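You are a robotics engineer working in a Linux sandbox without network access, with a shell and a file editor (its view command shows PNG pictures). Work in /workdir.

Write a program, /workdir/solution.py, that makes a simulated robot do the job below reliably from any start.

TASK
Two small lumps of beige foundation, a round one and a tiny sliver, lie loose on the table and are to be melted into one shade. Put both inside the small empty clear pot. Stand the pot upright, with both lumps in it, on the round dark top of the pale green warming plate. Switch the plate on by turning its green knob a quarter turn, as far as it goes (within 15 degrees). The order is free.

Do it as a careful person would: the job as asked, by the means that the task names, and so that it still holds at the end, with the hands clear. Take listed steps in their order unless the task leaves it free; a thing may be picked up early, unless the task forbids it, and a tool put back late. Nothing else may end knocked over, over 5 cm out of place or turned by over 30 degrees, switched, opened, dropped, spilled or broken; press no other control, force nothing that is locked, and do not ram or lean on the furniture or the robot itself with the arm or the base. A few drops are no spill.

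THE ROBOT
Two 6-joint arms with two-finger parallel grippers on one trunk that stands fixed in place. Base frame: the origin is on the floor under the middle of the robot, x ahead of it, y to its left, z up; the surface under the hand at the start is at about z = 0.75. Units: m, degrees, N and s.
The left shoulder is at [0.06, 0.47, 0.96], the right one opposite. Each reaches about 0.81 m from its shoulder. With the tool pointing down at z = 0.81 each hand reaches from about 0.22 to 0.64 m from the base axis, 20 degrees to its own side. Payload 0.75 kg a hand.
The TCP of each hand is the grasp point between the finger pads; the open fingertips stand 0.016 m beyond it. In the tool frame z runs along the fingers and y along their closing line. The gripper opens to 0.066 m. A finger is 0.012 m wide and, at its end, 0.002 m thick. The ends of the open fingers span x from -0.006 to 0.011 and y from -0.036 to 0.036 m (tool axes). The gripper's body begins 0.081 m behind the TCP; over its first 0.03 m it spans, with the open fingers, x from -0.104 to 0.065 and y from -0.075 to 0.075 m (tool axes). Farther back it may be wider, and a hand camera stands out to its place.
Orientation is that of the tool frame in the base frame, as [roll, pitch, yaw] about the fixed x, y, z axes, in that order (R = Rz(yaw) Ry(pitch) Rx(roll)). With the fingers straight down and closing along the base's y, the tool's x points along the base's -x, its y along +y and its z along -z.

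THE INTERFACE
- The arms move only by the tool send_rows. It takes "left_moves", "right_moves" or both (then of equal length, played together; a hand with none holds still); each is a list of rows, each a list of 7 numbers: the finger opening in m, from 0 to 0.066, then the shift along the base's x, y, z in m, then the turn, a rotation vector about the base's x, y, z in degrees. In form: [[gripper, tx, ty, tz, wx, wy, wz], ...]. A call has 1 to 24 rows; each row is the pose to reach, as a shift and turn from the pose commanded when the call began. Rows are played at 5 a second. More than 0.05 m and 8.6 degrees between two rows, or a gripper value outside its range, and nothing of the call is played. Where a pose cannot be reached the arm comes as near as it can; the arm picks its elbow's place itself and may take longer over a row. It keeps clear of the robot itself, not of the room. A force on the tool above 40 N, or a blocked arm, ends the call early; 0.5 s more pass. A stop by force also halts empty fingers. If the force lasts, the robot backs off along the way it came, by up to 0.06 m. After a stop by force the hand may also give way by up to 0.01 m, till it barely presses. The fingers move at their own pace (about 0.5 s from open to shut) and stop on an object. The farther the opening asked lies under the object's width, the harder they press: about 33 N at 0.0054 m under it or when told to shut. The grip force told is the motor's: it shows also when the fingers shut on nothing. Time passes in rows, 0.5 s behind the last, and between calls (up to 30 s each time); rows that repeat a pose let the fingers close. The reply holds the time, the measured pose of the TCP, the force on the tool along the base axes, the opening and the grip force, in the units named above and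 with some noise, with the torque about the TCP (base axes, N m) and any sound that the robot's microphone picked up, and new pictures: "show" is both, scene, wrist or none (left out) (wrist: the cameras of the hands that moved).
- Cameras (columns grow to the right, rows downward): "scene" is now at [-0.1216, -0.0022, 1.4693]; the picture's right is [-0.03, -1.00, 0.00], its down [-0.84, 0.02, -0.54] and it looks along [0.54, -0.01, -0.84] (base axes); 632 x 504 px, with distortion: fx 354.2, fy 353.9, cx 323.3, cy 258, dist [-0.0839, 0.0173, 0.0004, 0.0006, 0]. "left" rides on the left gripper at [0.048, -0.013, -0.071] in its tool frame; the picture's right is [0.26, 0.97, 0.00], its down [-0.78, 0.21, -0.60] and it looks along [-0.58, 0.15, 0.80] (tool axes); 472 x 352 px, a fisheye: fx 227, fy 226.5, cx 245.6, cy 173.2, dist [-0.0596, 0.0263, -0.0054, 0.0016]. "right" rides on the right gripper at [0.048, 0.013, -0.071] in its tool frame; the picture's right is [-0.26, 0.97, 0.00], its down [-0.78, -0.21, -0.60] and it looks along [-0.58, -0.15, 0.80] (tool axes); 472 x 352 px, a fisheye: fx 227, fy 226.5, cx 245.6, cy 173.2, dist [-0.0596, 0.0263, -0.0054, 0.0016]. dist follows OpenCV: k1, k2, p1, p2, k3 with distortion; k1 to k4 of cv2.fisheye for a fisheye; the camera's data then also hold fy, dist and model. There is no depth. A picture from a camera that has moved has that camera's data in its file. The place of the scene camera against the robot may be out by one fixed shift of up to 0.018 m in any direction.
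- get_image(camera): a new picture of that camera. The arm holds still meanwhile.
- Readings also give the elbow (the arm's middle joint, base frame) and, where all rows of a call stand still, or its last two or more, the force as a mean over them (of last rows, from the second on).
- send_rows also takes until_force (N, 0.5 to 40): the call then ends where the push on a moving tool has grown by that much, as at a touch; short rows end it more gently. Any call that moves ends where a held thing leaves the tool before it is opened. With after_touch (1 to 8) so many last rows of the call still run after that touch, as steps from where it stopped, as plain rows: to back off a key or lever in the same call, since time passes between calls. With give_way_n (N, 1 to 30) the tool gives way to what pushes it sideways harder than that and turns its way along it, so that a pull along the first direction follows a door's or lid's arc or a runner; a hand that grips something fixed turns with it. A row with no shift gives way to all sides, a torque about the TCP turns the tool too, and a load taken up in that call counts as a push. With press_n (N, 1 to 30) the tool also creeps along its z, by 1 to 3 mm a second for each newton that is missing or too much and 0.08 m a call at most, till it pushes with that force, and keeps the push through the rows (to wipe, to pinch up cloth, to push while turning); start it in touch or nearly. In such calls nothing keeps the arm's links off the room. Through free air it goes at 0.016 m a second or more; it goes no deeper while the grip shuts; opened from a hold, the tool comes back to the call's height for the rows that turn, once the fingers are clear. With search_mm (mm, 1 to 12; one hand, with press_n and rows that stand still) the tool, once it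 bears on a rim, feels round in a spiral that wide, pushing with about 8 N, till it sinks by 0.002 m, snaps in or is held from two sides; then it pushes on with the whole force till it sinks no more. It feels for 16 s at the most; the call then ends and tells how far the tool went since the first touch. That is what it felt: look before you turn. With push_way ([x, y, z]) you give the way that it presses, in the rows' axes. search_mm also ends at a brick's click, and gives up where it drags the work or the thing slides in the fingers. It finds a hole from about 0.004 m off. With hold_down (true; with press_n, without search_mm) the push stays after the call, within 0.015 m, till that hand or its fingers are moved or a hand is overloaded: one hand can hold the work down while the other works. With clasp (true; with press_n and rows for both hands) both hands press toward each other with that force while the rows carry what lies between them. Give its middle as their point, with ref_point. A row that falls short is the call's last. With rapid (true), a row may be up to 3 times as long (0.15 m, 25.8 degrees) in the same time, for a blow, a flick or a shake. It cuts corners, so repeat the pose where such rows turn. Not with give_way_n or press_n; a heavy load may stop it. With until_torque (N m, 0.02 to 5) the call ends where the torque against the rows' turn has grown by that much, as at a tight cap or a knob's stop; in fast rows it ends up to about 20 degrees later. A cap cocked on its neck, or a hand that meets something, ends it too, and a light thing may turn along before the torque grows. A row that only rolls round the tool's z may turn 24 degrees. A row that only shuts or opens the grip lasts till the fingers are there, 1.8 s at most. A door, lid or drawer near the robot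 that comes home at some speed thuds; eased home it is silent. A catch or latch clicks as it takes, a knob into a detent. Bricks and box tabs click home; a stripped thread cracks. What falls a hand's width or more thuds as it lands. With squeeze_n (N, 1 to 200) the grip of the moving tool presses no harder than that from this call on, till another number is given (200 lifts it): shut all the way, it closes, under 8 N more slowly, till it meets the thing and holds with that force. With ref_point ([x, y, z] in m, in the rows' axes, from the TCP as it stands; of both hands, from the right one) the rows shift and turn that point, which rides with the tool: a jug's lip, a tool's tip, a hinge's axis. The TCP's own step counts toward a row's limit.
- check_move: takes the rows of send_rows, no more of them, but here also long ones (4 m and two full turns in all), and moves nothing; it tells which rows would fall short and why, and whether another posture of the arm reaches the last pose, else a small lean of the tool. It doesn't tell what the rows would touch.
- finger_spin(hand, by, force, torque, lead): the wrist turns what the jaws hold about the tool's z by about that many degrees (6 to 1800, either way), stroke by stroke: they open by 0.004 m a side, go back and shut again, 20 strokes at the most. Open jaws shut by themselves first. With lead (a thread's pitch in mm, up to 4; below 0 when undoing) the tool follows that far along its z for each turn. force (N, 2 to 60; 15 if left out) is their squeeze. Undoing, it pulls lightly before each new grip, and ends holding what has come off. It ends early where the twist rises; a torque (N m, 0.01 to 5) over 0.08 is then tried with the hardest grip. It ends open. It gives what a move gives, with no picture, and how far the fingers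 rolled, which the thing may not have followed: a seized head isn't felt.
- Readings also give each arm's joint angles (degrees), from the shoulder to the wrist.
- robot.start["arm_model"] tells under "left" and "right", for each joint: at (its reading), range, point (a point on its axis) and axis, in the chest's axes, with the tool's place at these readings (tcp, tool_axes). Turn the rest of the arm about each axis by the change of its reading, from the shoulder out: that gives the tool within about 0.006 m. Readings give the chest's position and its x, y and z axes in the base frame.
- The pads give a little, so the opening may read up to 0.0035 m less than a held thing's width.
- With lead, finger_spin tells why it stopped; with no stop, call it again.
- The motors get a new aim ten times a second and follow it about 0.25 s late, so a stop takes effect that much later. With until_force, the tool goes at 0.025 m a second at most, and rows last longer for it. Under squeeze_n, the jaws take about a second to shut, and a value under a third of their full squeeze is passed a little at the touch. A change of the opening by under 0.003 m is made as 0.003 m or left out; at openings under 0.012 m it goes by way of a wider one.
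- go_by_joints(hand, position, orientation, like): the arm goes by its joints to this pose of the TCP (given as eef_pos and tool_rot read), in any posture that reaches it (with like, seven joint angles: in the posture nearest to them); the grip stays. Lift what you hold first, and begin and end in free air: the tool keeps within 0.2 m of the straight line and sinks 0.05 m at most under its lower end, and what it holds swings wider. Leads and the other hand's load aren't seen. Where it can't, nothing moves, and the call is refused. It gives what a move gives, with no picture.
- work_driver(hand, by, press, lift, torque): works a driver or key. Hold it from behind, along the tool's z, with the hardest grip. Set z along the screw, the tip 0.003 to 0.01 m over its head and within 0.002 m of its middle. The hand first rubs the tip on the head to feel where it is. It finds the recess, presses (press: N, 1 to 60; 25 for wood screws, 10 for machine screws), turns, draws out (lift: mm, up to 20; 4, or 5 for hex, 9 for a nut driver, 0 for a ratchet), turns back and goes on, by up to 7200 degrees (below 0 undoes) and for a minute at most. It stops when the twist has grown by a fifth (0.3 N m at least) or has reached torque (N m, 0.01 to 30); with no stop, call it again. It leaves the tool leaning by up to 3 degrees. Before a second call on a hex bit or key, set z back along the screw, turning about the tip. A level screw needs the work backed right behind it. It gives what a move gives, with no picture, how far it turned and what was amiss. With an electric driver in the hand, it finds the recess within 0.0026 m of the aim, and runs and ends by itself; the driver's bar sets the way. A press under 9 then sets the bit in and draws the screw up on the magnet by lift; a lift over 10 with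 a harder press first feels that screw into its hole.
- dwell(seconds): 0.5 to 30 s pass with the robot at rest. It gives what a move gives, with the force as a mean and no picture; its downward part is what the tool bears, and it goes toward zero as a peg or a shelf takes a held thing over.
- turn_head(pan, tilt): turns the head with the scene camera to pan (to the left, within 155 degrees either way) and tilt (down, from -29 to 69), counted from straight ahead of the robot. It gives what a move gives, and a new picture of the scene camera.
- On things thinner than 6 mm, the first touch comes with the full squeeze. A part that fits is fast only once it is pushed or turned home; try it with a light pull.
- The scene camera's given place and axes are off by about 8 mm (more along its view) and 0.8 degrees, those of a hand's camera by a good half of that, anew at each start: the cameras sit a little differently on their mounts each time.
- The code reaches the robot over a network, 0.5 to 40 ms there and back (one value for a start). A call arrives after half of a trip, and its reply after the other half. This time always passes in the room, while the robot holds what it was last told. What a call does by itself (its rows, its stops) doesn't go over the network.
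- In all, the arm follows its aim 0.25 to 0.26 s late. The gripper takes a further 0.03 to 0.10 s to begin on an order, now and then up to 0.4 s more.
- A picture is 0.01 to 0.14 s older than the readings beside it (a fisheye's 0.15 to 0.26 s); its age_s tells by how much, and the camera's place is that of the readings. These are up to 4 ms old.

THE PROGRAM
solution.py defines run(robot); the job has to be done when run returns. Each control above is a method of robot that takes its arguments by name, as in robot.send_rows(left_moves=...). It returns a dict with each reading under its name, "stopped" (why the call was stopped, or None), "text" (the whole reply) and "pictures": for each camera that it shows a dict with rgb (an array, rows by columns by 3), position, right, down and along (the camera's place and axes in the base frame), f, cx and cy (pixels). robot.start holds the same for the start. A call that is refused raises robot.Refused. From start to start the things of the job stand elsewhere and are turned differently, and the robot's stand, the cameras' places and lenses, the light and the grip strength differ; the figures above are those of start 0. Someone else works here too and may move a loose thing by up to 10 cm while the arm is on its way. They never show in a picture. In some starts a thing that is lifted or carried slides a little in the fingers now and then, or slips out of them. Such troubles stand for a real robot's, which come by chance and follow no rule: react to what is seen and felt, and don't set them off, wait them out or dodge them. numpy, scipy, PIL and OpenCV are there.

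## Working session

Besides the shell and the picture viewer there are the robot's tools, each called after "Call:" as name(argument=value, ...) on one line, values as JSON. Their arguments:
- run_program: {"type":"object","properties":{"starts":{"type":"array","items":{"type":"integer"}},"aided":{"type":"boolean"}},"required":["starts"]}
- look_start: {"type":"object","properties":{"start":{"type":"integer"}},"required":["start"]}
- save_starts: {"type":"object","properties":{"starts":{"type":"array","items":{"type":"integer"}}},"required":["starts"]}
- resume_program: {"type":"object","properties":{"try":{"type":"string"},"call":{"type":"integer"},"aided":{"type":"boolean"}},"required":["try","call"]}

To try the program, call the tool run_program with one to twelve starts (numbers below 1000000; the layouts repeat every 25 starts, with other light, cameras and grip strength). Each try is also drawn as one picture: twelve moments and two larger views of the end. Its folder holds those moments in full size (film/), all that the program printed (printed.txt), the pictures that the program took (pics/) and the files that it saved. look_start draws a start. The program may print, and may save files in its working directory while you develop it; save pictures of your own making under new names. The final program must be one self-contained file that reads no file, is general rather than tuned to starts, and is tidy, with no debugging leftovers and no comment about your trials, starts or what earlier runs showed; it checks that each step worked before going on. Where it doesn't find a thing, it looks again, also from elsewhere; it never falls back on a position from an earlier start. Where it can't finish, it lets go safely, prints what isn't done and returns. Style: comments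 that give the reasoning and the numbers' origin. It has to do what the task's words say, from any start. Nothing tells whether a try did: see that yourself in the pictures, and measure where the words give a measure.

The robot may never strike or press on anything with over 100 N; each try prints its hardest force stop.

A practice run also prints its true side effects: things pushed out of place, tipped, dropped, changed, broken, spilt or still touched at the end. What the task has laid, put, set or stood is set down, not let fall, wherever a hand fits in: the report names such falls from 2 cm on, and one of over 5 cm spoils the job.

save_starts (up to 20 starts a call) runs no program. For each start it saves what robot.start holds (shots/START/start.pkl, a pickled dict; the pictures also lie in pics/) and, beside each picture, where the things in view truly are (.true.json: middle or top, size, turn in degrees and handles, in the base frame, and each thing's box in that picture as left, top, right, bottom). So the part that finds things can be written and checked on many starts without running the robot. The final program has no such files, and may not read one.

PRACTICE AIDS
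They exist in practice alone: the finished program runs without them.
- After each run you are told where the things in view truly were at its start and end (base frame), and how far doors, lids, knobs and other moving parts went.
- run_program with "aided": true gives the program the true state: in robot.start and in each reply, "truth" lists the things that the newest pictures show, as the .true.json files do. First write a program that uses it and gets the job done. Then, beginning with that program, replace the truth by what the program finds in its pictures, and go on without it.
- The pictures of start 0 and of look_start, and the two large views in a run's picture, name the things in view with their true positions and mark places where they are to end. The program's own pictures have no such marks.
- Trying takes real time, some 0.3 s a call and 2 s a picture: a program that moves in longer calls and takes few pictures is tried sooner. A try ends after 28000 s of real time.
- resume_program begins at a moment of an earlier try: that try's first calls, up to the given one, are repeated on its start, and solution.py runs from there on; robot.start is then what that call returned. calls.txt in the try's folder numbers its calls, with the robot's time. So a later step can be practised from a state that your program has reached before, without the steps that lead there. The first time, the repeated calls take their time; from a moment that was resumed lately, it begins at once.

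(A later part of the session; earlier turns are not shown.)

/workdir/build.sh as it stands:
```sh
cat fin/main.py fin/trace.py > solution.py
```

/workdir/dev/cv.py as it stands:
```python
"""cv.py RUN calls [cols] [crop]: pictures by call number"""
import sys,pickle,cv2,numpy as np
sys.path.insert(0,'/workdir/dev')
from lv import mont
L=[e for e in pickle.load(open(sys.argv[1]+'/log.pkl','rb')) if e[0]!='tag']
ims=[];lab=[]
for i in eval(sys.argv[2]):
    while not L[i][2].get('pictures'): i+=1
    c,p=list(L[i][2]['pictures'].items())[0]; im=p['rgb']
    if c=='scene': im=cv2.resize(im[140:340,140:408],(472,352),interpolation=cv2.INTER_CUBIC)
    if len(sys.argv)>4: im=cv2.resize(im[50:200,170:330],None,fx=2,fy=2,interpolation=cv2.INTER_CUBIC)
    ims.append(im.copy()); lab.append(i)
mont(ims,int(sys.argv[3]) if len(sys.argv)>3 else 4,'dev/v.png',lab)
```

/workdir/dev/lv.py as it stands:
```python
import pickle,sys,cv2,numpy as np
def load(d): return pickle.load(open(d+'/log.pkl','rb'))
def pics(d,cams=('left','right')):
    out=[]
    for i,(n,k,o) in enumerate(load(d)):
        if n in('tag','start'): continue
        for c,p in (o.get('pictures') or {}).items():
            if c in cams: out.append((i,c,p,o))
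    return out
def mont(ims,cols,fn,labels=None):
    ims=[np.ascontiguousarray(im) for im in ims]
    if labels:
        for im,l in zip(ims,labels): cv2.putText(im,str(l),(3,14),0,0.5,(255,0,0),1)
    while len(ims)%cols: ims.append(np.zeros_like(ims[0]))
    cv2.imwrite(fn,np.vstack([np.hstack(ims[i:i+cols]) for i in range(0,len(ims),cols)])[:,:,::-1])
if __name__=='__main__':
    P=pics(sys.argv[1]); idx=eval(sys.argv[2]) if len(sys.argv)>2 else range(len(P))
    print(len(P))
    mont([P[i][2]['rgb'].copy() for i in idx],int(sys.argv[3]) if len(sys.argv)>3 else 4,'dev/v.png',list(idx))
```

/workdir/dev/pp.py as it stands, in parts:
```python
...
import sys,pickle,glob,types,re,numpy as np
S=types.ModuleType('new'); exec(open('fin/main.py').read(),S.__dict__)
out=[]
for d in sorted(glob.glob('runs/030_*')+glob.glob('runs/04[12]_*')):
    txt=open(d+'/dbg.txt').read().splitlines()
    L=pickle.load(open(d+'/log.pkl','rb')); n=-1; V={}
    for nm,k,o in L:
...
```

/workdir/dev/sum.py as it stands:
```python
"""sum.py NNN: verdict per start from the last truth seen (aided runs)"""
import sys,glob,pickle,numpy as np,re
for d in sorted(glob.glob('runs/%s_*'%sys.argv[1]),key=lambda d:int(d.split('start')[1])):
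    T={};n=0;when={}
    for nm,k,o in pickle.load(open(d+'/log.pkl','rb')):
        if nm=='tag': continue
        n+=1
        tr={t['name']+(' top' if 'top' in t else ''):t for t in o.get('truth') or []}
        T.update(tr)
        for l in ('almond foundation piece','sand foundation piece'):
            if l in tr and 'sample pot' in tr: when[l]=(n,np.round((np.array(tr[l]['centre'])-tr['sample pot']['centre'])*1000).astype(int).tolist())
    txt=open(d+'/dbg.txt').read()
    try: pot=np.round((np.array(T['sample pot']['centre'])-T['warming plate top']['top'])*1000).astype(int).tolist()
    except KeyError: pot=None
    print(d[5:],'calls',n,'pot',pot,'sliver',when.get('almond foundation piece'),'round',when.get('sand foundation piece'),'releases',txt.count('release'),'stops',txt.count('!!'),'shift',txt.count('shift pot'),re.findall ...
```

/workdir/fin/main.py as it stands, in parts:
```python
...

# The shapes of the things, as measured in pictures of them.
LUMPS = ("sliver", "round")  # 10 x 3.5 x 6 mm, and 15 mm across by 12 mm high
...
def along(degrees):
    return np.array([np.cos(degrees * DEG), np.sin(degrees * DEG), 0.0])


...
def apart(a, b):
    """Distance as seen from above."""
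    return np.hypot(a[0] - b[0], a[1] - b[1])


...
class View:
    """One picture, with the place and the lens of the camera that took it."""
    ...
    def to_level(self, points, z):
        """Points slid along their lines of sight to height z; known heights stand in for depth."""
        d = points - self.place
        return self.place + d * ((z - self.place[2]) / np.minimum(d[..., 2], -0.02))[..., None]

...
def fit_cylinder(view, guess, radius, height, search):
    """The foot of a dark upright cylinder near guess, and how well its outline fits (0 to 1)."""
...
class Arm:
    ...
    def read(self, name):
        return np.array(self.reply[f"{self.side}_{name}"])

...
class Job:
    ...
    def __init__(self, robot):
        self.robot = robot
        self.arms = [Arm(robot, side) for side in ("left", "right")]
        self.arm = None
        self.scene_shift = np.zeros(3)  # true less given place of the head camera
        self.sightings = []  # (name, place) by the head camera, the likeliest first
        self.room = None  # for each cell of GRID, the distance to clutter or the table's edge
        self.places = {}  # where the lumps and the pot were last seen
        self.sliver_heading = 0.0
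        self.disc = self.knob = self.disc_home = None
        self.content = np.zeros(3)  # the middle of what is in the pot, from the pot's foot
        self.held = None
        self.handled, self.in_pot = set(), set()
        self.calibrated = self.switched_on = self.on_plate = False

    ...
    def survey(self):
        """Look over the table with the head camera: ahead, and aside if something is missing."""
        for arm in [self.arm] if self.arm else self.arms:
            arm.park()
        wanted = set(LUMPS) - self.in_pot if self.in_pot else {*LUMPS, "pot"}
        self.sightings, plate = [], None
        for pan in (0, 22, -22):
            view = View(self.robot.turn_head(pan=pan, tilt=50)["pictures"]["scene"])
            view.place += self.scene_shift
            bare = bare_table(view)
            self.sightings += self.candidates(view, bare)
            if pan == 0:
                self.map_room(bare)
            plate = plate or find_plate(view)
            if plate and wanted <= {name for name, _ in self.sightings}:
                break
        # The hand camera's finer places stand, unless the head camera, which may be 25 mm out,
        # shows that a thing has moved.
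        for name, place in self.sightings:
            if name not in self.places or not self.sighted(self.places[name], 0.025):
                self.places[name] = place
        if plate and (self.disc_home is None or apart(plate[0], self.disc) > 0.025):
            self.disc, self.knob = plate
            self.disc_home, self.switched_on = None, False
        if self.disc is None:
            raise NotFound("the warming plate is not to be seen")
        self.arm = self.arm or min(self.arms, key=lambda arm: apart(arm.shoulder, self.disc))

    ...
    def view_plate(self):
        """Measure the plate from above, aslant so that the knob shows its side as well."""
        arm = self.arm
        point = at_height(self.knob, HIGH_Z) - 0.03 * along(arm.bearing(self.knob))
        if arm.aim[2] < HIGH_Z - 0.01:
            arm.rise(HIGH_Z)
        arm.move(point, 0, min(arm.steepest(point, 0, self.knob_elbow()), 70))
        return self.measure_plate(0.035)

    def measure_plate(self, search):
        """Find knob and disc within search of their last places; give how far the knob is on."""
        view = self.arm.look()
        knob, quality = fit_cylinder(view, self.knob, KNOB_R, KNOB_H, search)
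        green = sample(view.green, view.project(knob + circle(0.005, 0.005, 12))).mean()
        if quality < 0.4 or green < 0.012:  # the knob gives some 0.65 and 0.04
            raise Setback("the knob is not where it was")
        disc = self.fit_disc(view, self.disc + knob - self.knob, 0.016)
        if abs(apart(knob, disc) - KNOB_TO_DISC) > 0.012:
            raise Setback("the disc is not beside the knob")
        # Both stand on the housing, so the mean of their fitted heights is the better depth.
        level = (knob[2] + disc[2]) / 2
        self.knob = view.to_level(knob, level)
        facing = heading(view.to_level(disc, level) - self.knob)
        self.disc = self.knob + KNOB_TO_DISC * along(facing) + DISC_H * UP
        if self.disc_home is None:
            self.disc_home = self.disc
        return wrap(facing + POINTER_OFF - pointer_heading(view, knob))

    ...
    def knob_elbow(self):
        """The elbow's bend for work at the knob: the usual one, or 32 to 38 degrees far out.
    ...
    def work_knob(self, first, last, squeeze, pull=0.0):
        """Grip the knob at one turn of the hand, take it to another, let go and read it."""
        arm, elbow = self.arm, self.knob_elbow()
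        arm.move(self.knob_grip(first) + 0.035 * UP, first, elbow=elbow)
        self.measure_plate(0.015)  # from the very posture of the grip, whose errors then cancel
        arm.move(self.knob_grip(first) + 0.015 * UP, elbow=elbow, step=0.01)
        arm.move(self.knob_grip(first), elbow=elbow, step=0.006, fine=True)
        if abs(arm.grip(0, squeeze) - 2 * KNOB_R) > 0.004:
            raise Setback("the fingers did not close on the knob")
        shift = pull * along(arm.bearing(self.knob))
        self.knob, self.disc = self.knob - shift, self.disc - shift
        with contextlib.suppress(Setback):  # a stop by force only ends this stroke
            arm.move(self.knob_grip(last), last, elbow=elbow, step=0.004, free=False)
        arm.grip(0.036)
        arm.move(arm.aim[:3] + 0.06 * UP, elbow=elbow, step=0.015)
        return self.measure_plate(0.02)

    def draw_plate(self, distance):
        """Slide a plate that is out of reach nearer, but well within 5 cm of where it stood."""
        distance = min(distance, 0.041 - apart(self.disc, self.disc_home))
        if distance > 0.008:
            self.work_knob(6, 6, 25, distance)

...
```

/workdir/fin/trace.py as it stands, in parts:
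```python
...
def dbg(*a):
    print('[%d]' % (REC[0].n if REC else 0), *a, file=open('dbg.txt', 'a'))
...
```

Call:
run_program(starts=[82,83,84,86,89,90], aided=true)

```text
start 82: the program ran to its end; ended at 566 s after 366 calls; force stops 1, the hardest at 40 N; side effects: none; picture: runs/045_start82/film.png
truly, at the start (base frame, m): sample pot middle [0.417, 0.127, 0.758], turned -101.0 degrees; sand foundation piece middle [0.339, 0.02, 0.756]; warming plate top [0.819, 0.229, 0.774], turned -170.0 degrees; warming plate knob middle [0.776, 0.286, 0.779], turned to 0.0 degrees (shut 0.0, open 90.0); foundation brush middle [0.485, 0.203, 0.757], turned 88.0 degrees; small lip brush middle [0.515, 0.191, 0.754], turned 93.0 degrees; green cosmetic spatula middle [0.539, -0.067, 0.756], turned 6.0 degrees; metal tamper middle [0.575, 0.12, 0.775], turned -90.0 degrees
truly, at the end (base frame, m): sample pot middle [0.769, 0.241, 0.783], turned -93.0 degrees; sand foundation piece middle [0.766, 0.244, 0.786]; warming plate top [0.772, 0.241, 0.774], turned -160.0 degrees; warming plate knob middle [0.72, 0.29, 0.779], turned to 90.0 degrees (shut 0.0, open 90.0); foundation brush middle [0.485, 0.203, 0.757], turned 88.0 degrees
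truly, parts that move: warming plate knob turns from 0 (shut) to 90 (open) degrees: 0 at the start, 0 to 90 on the way, 90 at the end; palette lid turns from 0 (shut) to 175 (open) degrees: -0 at the start, -0 to -0 on the way, -0 at the end; sand stick twist base turns from 0 (shut) to 900 (open) degrees: -0 at the start, -0 to -0 on the way, -0 at the end; sand foundation slides from 0 (shut) to 15 (open) mm: -0 at the start, -0 to -0 on the way, -0 at the end; top organiser drawer slides from 0 (shut) to 90 (open) mm: 0 at the start, 0 to 0 on the way, 0 at the end; middle organiser drawer slides from 0 (shut) to 90 (open) mm: 0 at the start, 0 to 0 on the way, 0 at the end; bottom organiser drawer slides from 0 (shut) to 90 (open) mm: 0 at the start, 0 to 0 on the way, 0 at the end
Setback: injected: left the tool
Not confirmed: the sliver has left the table but does not show in the pot.

start 83: the program ran to its end; ended at 385 s after 257 calls; force stops 0; side effects: none; picture: runs/045_start83/film.png
truly, at the start (base frame, m): sample pot middle [0.277, -0.033, 0.758], turned 175.0 degrees; sand foundation piece middle [0.338, -0.03, 0.756]; warming plate top [0.659, 0.195, 0.774], turned -61.0 degrees; warming plate knob middle [0.618, 0.137, 0.779], turned to 0.0 degrees (shut 0.0, open 90.0); green cosmetic spatula middle [0.539, -0.117, 0.756], turned 6.0 degrees; foundation brush middle [0.485, 0.153, 0.757], turned 88.0 degrees; small lip brush middle [0.516, 0.14, 0.754], turned 93.0 degrees; metal tamper middle [0.575, 0.07, 0.775], turned -90.0 degrees; white work board middle [0.62, -0.295, 0.751], turned -88.0 degrees; sand foundation stick middle [0.663, -0.278, 0.784], turned 90.0 degrees; palette lid middle [0.69, -0.15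, 0.762], turned to -0.0 degrees (shut 0.0, open 175.0); black makeup palette middle [0.69, -0.15, 0.756], turned -89.0 degrees; warming plate middle [0.647, 0.189, 0.762], turned -61.0 degrees; almond foundation stick middle [0.666, -0.32, 0.784], turned 90.0 degrees
truly, at the end (base frame, m): almond foundation piece middle [0.656, 0.2, 0.788]; sample pot middle [0.658, 0.19, 0.783], turned -143.0 degrees; sand foundation piece middle [0.66, 0.187, 0.785]; warming plate top [0.66, 0.189, 0.774], turned -65.0 degrees; warming plate knob middle [0.616, 0.132, 0.779], turned to 90.0 degrees (shut 0.0, open 90.0)
truly, parts that move: warming plate knob turns from 0 (shut) to 90 (open) degrees: 0 at the start, 0 to 90 on the way, 90 at the end; palette lid turns from 0 (shut) to 175 (open) degrees: -0 at the start, -0 to -0 on the way, -0 at the end; sand foundation slides from 0 (shut) to 15 (open) mm: -0 at the start, -0 to -0 on the way, -0 at the end; top organiser drawer slides from 0 (shut) to 90 (open) mm: 0 at the start, 0 to 0 on the way, 0 at the end; middle organiser drawer slides from 0 (shut) to 90 (open) mm: 0 at the start, 0 to 0 on the way, 0 at the end; bottom organiser drawer slides from 0 (shut) to 90 (open) mm: 0 at the start, 0 to 0 on the way, 0 at the end
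Setback: injected: left the tool
Not confirmed: that the sliver stayed in the pot as it fell on the plate.

start 84: the program ran to its end; ended at 481 s after 301 calls; force stops 0; side effects: none; picture: runs/045_start84/film.png
truly, at the start (base frame, m): almond foundation piece middle [0.269, 0.1, 0.753]; sample pot middle [0.431, 0.026, 0.758], turned 107.0 degrees; sand foundation piece middle [0.289, 0.02, 0.756]; warming plate top [0.769, 0.229, 0.774], turned -173.0 degrees; warming plate knob middle [0.729, 0.288, 0.779], turned to 0.0 degrees (shut 0.0, open 90.0); green cosmetic spatula middle [0.489, -0.067, 0.756], turned 6.0 degrees; foundation brush middle [0.435, 0.203, 0.757], turned 88.0 degrees; small lip brush middle [0.466, 0.19, 0.754], turned 93.0 degrees; metal tamper middle [0.525, 0.12, 0.775], turned -90.0 degrees; white work board middle [0.57, -0.245, 0.751], turned -88.0 degrees; sand foundation stick middle [0.613, -0.228, 0.784], turned 90.0 degrees; almond foundation stick middle [0.616, -0.27, 0.784], turned 90.0 degrees; palette lid middle [0.64, -0.1, 0.762], turned to -0.0 degrees (shut 0.0, open 175.0); black makeup palette middle [0.64, -0.1, 0.756], turned -89.0 degrees; honey foundation stick middle [0.62, -0.31, 0.784], turned 90.0 degrees; sand cream pan middle [0.662, -0.073, 0.756], turned -90.0 degrees
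truly, at the end (base frame, m): almond foundation piece middle [0.742, 0.231, 0.787]; sample pot middle [0.758, 0.227, 0.783], turned 138.0 degrees; sand foundation piece middle [0.754, 0.226, 0.783]; warming plate top [0.766, 0.229, 0.774], turned -175.0 degrees; warming plate knob middle [0.729, 0.291, 0.779], turned to 90.0 degrees (shut 0.0, open 90.0); foundation brush middle [0.435, 0.203, 0.757], turned 88.0 degrees; cocoa foundation stick middle [0.63, -0.456, 0.784], turned 90.0 degrees; small lip brush middle [0.466, 0.19, 0.754], turned 93.0 degrees; chestnut foundation stick middle [0.626, -0.415, 0.784], turned 90.0 degrees; amber foundation stick middle [0.623, -0.379, 0.784], turned 90.0 degrees
truly, parts that move: warming plate knob turns from 0 (shut) to 90 (open) degrees: 0 at the start, 0 to 90 on the way, 90 at the end; palette lid turns from 0 (shut) to 175 (open) degrees: -0 at the start, -0 to -0 on the way, -0 at the end; sand foundation slides from 0 (shut) to 15 (open) mm: -0 at the start, -0 to -0 on the way, -0 at the end; sand stick twist base turns from 0 (shut) to 900 (open) degrees: -0 at the start, -0 to -0 on the way, -0 at the end; top organiser drawer slides from 0 (shut) to 90 (open) mm: 0 at the start, 0 to 0 on the way, 0 at the end; middle organiser drawer slides from 0 (shut) to 90 (open) mm: 0 at the start, 0 to 0 on the way, 0 at the end; bottom organiser drawer slides from 0 (shut) to 90 (open) mm: 0 at the start, 0 to 0 on the way, 0 at the end
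Setback: injected: left the tool
Not confirmed: that the sliver stayed in the pot as it fell on the plate.

start 86: the program ran to its end; ended at 426 s after 284 calls; force stops 0; side effects: none; picture: runs/045_start86/film.png
truly, at the start (base frame, m): almond foundation piece middle [0.269, 0.1, 0.753]; sample pot middle [0.305, 0.172, 0.758], turned -100.0 degrees; sand foundation piece middle [0.289, 0.02, 0.756]; warming plate top [0.681, 0.209, 0.774], turned -123.0 degrees; warming plate knob middle [0.61, 0.216, 0.779], turned to 0.0 degrees (shut 0.0, open 90.0); foundation brush middle [0.435, 0.203, 0.757], turned 88.0 degrees; green cosmetic spatula middle [0.489, -0.067, 0.756], turned 6.0 degrees; small lip brush middle [0.466, 0.19, 0.754], turned 93.0 degrees; metal tamper middle [0.525, 0.12, 0.775], turned -90.0 degrees; sand foundation middle [0.613, -0.228, 0.797], slid to -0.0 (shut 0.0, open 0.015); palette lid middle [0.64, -0.1, 0.762], turned to -0.0 degrees (shut 0.0, open 175.0); black makeup palette middle [0.64, -0.1, 0.756], turned -89.0 degrees; warming plate middle [0.67, 0.216, 0.762], turned -123.0 degrees; sand foundation stick middle [0.613, -0.228, 0.784], turned 90.0 degrees; white work board middle [0.57, -0.245, 0.751], turned -88.0 degrees; sand cream pan middle [0.662, -0.073, 0.756], turned -90.0 degrees
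truly, at the end (base frame, m): sample pot middle [0.677, 0.202, 0.783], turned -69.0 degrees; sand foundation piece middle [0.68, 0.2, 0.784]; warming plate top [0.68, 0.205, 0.774], turned -122.0 degrees; warming plate knob middle [0.609, 0.212, 0.779], turned to 90.0 degrees (shut 0.0, open 90.0); foundation brush middle [0.435, 0.203, 0.757], turned 88.0 degrees; small lip brush middle [0.466, 0.19, 0.754], turned 93.0 degrees; chestnut foundation stick middle [0.626, -0.415, 0.784], turned 90.0 degrees; cocoa foundation stick middle [0.63, -0.456, 0.784], turned 90.0 degrees; amber foundation stick middle [0.623, -0.379, 0.784], turned 90.0 degrees; toffee foundation stick middle [0.617, -0.344, 0.784], turned 90.0 degrees
truly, parts that move: warming plate knob turns from 0 (shut) to 90 (open) degrees: 0 at the start, 0 to 90 on the way, 90 at the end; sand foundation slides from 0 (shut) to 15 (open) mm: -0 at the start, -0 to -0 on the way, -0 at the end; palette lid turns from 0 (shut) to 175 (open) degrees: -0 at the start, -0 to -0 on the way, -0 at the end; almond foundation slides from 0 (shut) to 15 (open) mm: -0 at the start, -0 to -0 on the way, -0 at the end; chestnut foundation slides from 0 (shut) to 15 (open) mm: -0 at the start, -0 to -0 on the way, -0 at the end; amber foundation slides from 0 (shut) to 15 (open) mm: -0 at the start, -0 to -0 on the way, -0 at the end; toffee foundation slides from 0 (shut) to 15 (open) mm: -0 at the start, -0 to -0 on the way, -0 at the end; honey foundation slides from 0 (shut) to 15 (open) mm: -0 at the start, -0 to -0 on the way, -0 at the end
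Setback: injected: left the tool
Not confirmed: the sliver has left the table but does not show in the pot.

start 89: the program ran to its end; ended at 472 s after 325 calls; force stops 0; side effects: none; picture: runs/045_start89/film.png
truly, at the start (base frame, m): almond foundation piece middle [0.319, 0.15, 0.753]; sample pot middle [0.285, 0.199, 0.758], turned 172.0 degrees; sand foundation piece middle [0.339, 0.07, 0.756]; warming plate top [0.706, 0.251, 0.774], turned -103.0 degrees; warming plate knob middle [0.637, 0.234, 0.779], turned to 0.0 degrees (shut 0.0, open 90.0); foundation brush middle [0.485, 0.253, 0.757], turned 88.0 degrees; green cosmetic spatula middle [0.539, -0.017, 0.756], turned 6.0 degrees; small lip brush middle [0.516, 0.24, 0.754], turned 93.0 degrees; metal tamper middle [0.575, 0.17, 0.775], turned -90.0 degrees; warming plate middle [0.693, 0.254, 0.762], turned -103.0 degrees
truly, at the end (base frame, m): sample pot middle [0.706, 0.246, 0.783], turned -155.0 degrees; sand foundation piece middle [0.702, 0.247, 0.783]; warming plate top [0.706, 0.248, 0.774], turned -103.0 degrees; warming plate knob middle [0.637, 0.231, 0.779], turned to 90.0 degrees (shut 0.0, open 90.0); foundation brush middle [0.485, 0.253, 0.757], turned 88.0 degrees; small lip brush middle [0.516, 0.24, 0.754], turned 93.0 degrees
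truly, parts that move: warming plate knob turns from 0 (shut) to 90 (open) degrees: 0 at the start, 0 to 90 on the way, 90 at the end; palette lid turns from 0 (shut) to 175 (open) degrees: -0 at the start, -0 to -0 on the way, -0 at the end; sand foundation slides from 0 (shut) to 15 (open) mm: -0 at the start, -0 to -0 on the way, -0 at the end; sand stick twist base turns from 0 (shut) to 900 (open) degrees: -0 at the start, -0 to -0 on the way, -0 at the end; top organiser drawer slides from 0 (shut) to 90 (open) mm: 0 at the start, 0 to 0 on the way, 0 at the end; middle organiser drawer slides from 0 (shut) to 90 (open) mm: 0 at the start, 0 to 0 on the way, 0 at the end; bottom organiser drawer slides from 0 (shut) to 90 (open) mm: 0 at the start, 0 to 0 on the way, 0 at the end
Setback: injected: left the tool
Not confirmed: the sliver has left the table but does not show in the pot.

start 90: the program ran to its end; ended at 503 s after 331 calls; force stops 0; side effects: none; picture: runs/045_start90/film.png
truly, at the start (base frame, m): almond foundation piece middle [0.269, 0.1, 0.753]; sample pot middle [0.377, 0.152, 0.758], turned 158.0 degrees; sand foundation piece middle [0.289, 0.02, 0.756]; warming plate top [0.769, 0.229, 0.774], turned -160.0 degrees; warming plate knob middle [0.716, 0.278, 0.779], turned to 0.0 degrees (shut 0.0, open 90.0); green cosmetic spatula middle [0.489, -0.067, 0.756], turned 6.0 degrees; metal tamper middle [0.525, 0.12, 0.775], turned -90.0 degrees; foundation brush middle [0.435, 0.203, 0.757], turned 88.0 degrees; small lip brush middle [0.465, 0.191, 0.754], turned 93.0 degrees; palette lid middle [0.64, -0.1, 0.762], turned to -0.0 degrees (shut 0.0, open 175.0); black makeup palette middle [0.64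, -0.1, 0.756], turned -89.0 degrees
truly, at the end (base frame, m): sample pot middle [0.757, 0.234, 0.783], turned -171.0 degrees; sand foundation piece middle [0.752, 0.235, 0.785]; warming plate top [0.764, 0.23, 0.774], turned -163.0 degrees; warming plate knob middle [0.715, 0.282, 0.779], turned to 90.0 degrees (shut 0.0, open 90.0); foundation brush middle [0.435, 0.203, 0.757], turned 88.0 degrees; cocoa foundation stick middle [0.63, -0.456, 0.784], turned 90.0 degrees; chestnut foundation stick middle [0.627, -0.415, 0.784], turned 90.0 degrees; small lip brush middle [0.465, 0.191, 0.754], turned 93.0 degrees; amber foundation stick middle [0.623, -0.379, 0.784], turned 90.0 degrees; toffee foundation stick middle [0.617, -0.344, 0.784], turned 90.0 degrees
truly, parts that move: warming plate knob turns from 0 (shut) to 90 (open) degrees: 0 at the start, 0 to 90 on the way, 90 at the end; palette lid turns from 0 (shut) to 175 (open) degrees: -0 at the start, -0 to -0 on the way, -0 at the end; cocoa foundation slides from 0 (shut) to 15 (open) mm: -0 at the start, -0 to -0 on the way, -0 at the end; sand foundation slides from 0 (shut) to 15 (open) mm: -0 at the start, -0 to -0 on the way, -0 at the end; sand stick twist base turns from 0 (shut) to 900 (open) degrees: -0 at the start, -0 to -0 on the way, -0 at the end; top organiser drawer slides from 0 (shut) to 90 (open) mm: 0 at the start, 0 to 0 on the way, 0 at the end; middle organiser drawer slides from 0 (shut) to 90 (open) mm: 0 at the start, 0 to 0 on the way, 0 at the end; bottom organiser drawer slides from 0 (shut) to 90 (open) mm: 0 at the start, 0 to 0 on the way, 0 at the end
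Setback: injected: left the tool
Not confirmed: the sliver has left the table but does not show in the pot.
```

```bash
cd /workdir; python dev/sum.py 045 | cut -c1-120; grep -e turned -e work_knob -e '!!' -e survey -e calib runs/045_start82/dbg.txt | sed 's/np.float64//g' | cut -c1-170; echo; grep -e "in pot" -e INJECT -e pick runs/045_start84/dbg.txt | cut -c1-150; python dev/cv.py runs/045_start84 "[-3]" 1 >/dev/null 2>&1
```

```text
045_start82 calls 367 pot [-3, 0, 9] sliver (225, [6, 8, -1]) round (367, [-3, 3, 3]) releases 3 stops 1 shift 0 [('[242
045_start83 calls 258 pot [-2, 1, 9] sliver (258, [-2, 10, 5]) round (258, [2, -3, 2]) releases 3 stops 0 shift 1 [('[24
045_start84 calls 302 pot [-8, -2, 9] sliver (302, [-16, 4, 4]) round (302, [-4, -1, 0]) releases 8 stops 0 shift 0 [('[
045_start86 calls 285 pot [-3, -3, 9] sliver (285, [9, 7, -1]) round (285, [3, -2, 1]) releases 2 stops 0 shift 0 [('[19
045_start89 calls 326 pot [0, -2, 9] sliver (286, [5, -7, -4]) round (326, [-4, 1, 0]) releases 4 stops 0 shift 1 [('[20
045_start90 calls 332 pot [-7, 4, 9] sliver (295, [5, 10, -2]) round (332, [-5, 1, 2]) releases 3 stops 0 shift 2 [('[21
[3] survey [('pot', [414.0, 136.0]), ('sliver', [321.0, 111.0]), ('round', [338.0, 33.0])] [796. 228. 774.] [749.7 283.2 772. ]
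[27] survey [('pot', [414.0, 124.0]), ('sliver', [320.0, 99.0]), ('round', [337.0, 21.0])] [794. 216. 774.] [751.7 274.2 772. ]
[27] calib [ 6.9 -5.4 -0.9] [ 0.   -0.48  0.7   0.72  0.51 -0.16] -0.4 [ -1.2 -11.9   0. ]
[30] turned 4 0.0 [819.  234.5 775.3] [819. 229. 774.]
[30] work_knob (6, 6, 25, (0.019553216210188795))
[32] turned 13 0.0 [819.5 233.4 776.5] [819. 229. 774.]
[43] turned 8 0.8 [804.3 237.8 777.2] [804. 233. 774.]
[43] work_knob ((27.0), 2, 12)
[45] turned 13 0.8 [805.2 237.5 775.8] [804. 233. 774.]
[56] turned 32 26.1 [802.4 235.4 776.8] [803. 232. 774.]
[56] work_knob ((27.0), 2, 12)
[58] turned 37 26.1 [804.2 235.8 775.7] [803. 232. 774.]
[66] turned 59 54.2 [801.7 234.6 776.3] [802. 231. 774.]
[66] work_knob ((27.0), 2, 12)
[68] turned 65 54.2 [803.7 235.5 776.6] [802. 231. 774.]
[79] turned 94 89.6 [805.8 233.9 776.8] [805. 229. 774.]
[79] work_knob ((14.0), 2, 12)
[81] turned 92 89.6 [805.8 234.  775.5] [805. 229. 774.]
[92] turned 94 89.9 [805.9 231.4 776.2] [807. 229. 774.]
[92] work_knob (6, 6, 25, (0.027573269267669093))
[94] turned 95 89.9 [806.4 233.4 776.6] [807. 229. 774.]
[105] turned 94 90.0 [782.8 242.5 776.6] [782. 238. 774.]
[248] survey [('round', [426.0, 216.0]), ('pot', [424.0, 212.0]), ('round', [418.0, 218.0]), ('round', [433.0, 213.0]), ('pot', [430.0, 208.0])] [760. 228. 774.] [706.5 2
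[251] turned 93 90.0 [780.4 245.  769.6] [782. 238. 774.]
[251] work_knob ((14.0), 2, 12)
[253] turned 94 90.0 [782.1 243.4 774.9] [782. 238. 774.]
[264] turned 91 90.0 [783.2 240.6 774.5] [783. 237. 774.]
[264] work_knob (6, 6, 25, (0.013660299350650051))
[266] turned 93 90.0 [783.7 241.6 775.1] [783. 237. 774.]
[277] turned 92 90.0 [770.1 245.3 771.4] [772. 241. 774.]
[354] !! stopped in row 3 (left hand): the force on the tool passed its limit at 40 N (the readings are from after the stop); the commanded pose is now the measured one
[362] turned 94 90.0 [772.7 247.  777.2] [772. 241. 774.]

[76] in pot set() [0. 0. 0.] true [-162.   74.    3.] [-142.   -6.    6.]
[79] pick ('sliver', -30, 90.0)
[100] picked sliver 6.6
[218] in pot {'sliver'} [5.6 3.3 5.3] true [6. 4. 5.] [-144.   -6.    6.]
[221] pick ('round', 0, 90.0)
[242] picked round 14.8
[263] in pot {'sliver', 'round'} [-0.9 -0.2 11. ] true [6. 6. 5.] [-3. -3.  8.]
[264] pick ('pot', 0, np.float64(38.0))
[282] picked pot 29.9
[286] INJECT 1
```

```bash
cd /workdir; cat > dev/ks.py <<'E'
import sys,pickle,glob,types,re,numpy as np
S=types.ModuleType('new'); exec(open('fin/main.py').read(),S.__dict__)
rng=np.random.default_rng(0); bad={.035:0,.05:0}; n_=0; errs=[]
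for d in sorted(glob.glob('runs/030_*')+glob.glob('runs/04[12]_*')):
    txt=open(d+'/dbg.txt').read()
    i=int(re.search(r'\[(\d+)\] knob ',txt)[1])
    sv=[l for l in txt[:txt.index('] knob ')].splitlines() if 'survey' in l][-1]
    k=np.r_[np.array(eval(sv[sv.rindex('[['):])[1])/1000,.772]
    n=-1
    for nm,kk,o in pickle.load(open(d+'/log.pkl','rb')):
        if nm=='tag':
            if n==i: t=o; break
            continue
        n+=1; last=o
    v=S.View(list(last['pictures'].values())[0]); v.place,v.axes=t[1:3]
    ref,q=S.fit_cylinder(v,k,S.KNOB_R,S.KNOB_H,.035); ref=v.to_level(ref,.772)
    errs.append(np.round((ref-k)[:2]*1000).astype(int).tolist())
    for a in range(0,360,90):
        g=ref+.04*S.along(a+rng.uniform(0,90)); n_+=1
        for s in bad:
            r,q=S.fit_cylinder(v,g,S.KNOB_R,S.KNOB_H,s)
            bad[s]+=S.apart(v.to_level(r,.772),ref)>.003
print(errs); print(n_,bad)
E
python dev/ks.py
```

```text
[[2, 7], [-12, 15], [-7, -20], [0, 0], [11, -4], [18, -12], [24, -10], [-10, 9], [-2, 0], [3, -8], [-3, -6], [8, 1], [-10, 6], [-10, 2], [5, -12], [-7, 6], [-5, -12], [-1, -2], [-15, -1], [-7, -17], [0, -9], [-4, -8], [-20, 7], [-2, 2], [-10, 7], [-8, 2], [4, -14], [0, -9], [-5, -7], [14, -1], [-6, -7], [-19, -15], [9, -11], [-11, -5], [17, 1], [-6, 17]]
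144 {0.035: np.int64(37), 0.05: np.int64(4)}
```

```bash
cd /workdir; python - <<'E'
p=open('fin/main.py').read()
def rep(a,b):
    global p
    assert p.count(a)==1,a
    p=p.replace(a,b)
rep('''        self.disc = self.knob = self.disc_home = None
''','''        self.disc = self.knob = None
        self.plate_shift = np.zeros(3)  # how far the work at the knob has moved the disc
''')
rep('''        # The hand camera's finer places stand, unless the head camera, which may be 25 mm out,
        # shows that a thing has moved.
''','''        # The hand camera's finer places stand unless a thing has moved by more than the head
        # camera may be out: 25 mm near the robot, 35 mm as far off as the plate.
''')
rep('''        if plate and (self.disc_home is None or apart(plate[0], self.disc) > 0.025):
            self.disc, self.knob = plate
            self.disc_home, self.switched_on = None, False
''','''        if plate and (not self.switched_on or apart(plate[0], self.disc) > 0.035):
            self.disc, self.knob = plate
            self.switched_on = False  # so that the hand measures it and tries its knob
''')
rep('''        return self.measure_plate(0.035)''','''        return self.measure_plate(0.05)''')
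rep('''        if self.disc_home is None:
            self.disc_home = self.disc
''','')
rep('''        arm, elbow = self.arm, self.knob_elbow()
''','''        arm, elbow, stood = self.arm, self.knob_elbow(), self.disc
''')
rep('''        return self.measure_plate(0.02)
''','''        try:
            return self.measure_plate(0.02)
        finally:
            self.plate_shift += self.disc - stood
''')
rep('''0.041 - apart(self.disc, self.disc_home))''','''0.041 - np.hypot(*self.plate_shift[:2]))''')
open('fin/main.py','w').write(p)
E
grep -n disc_home fin/main.py; awk 'length>100{print FILENAME": "FNR": "length}' fin/main.py; sh build.sh; python -c "import solution"
```

```text
(no output)
```

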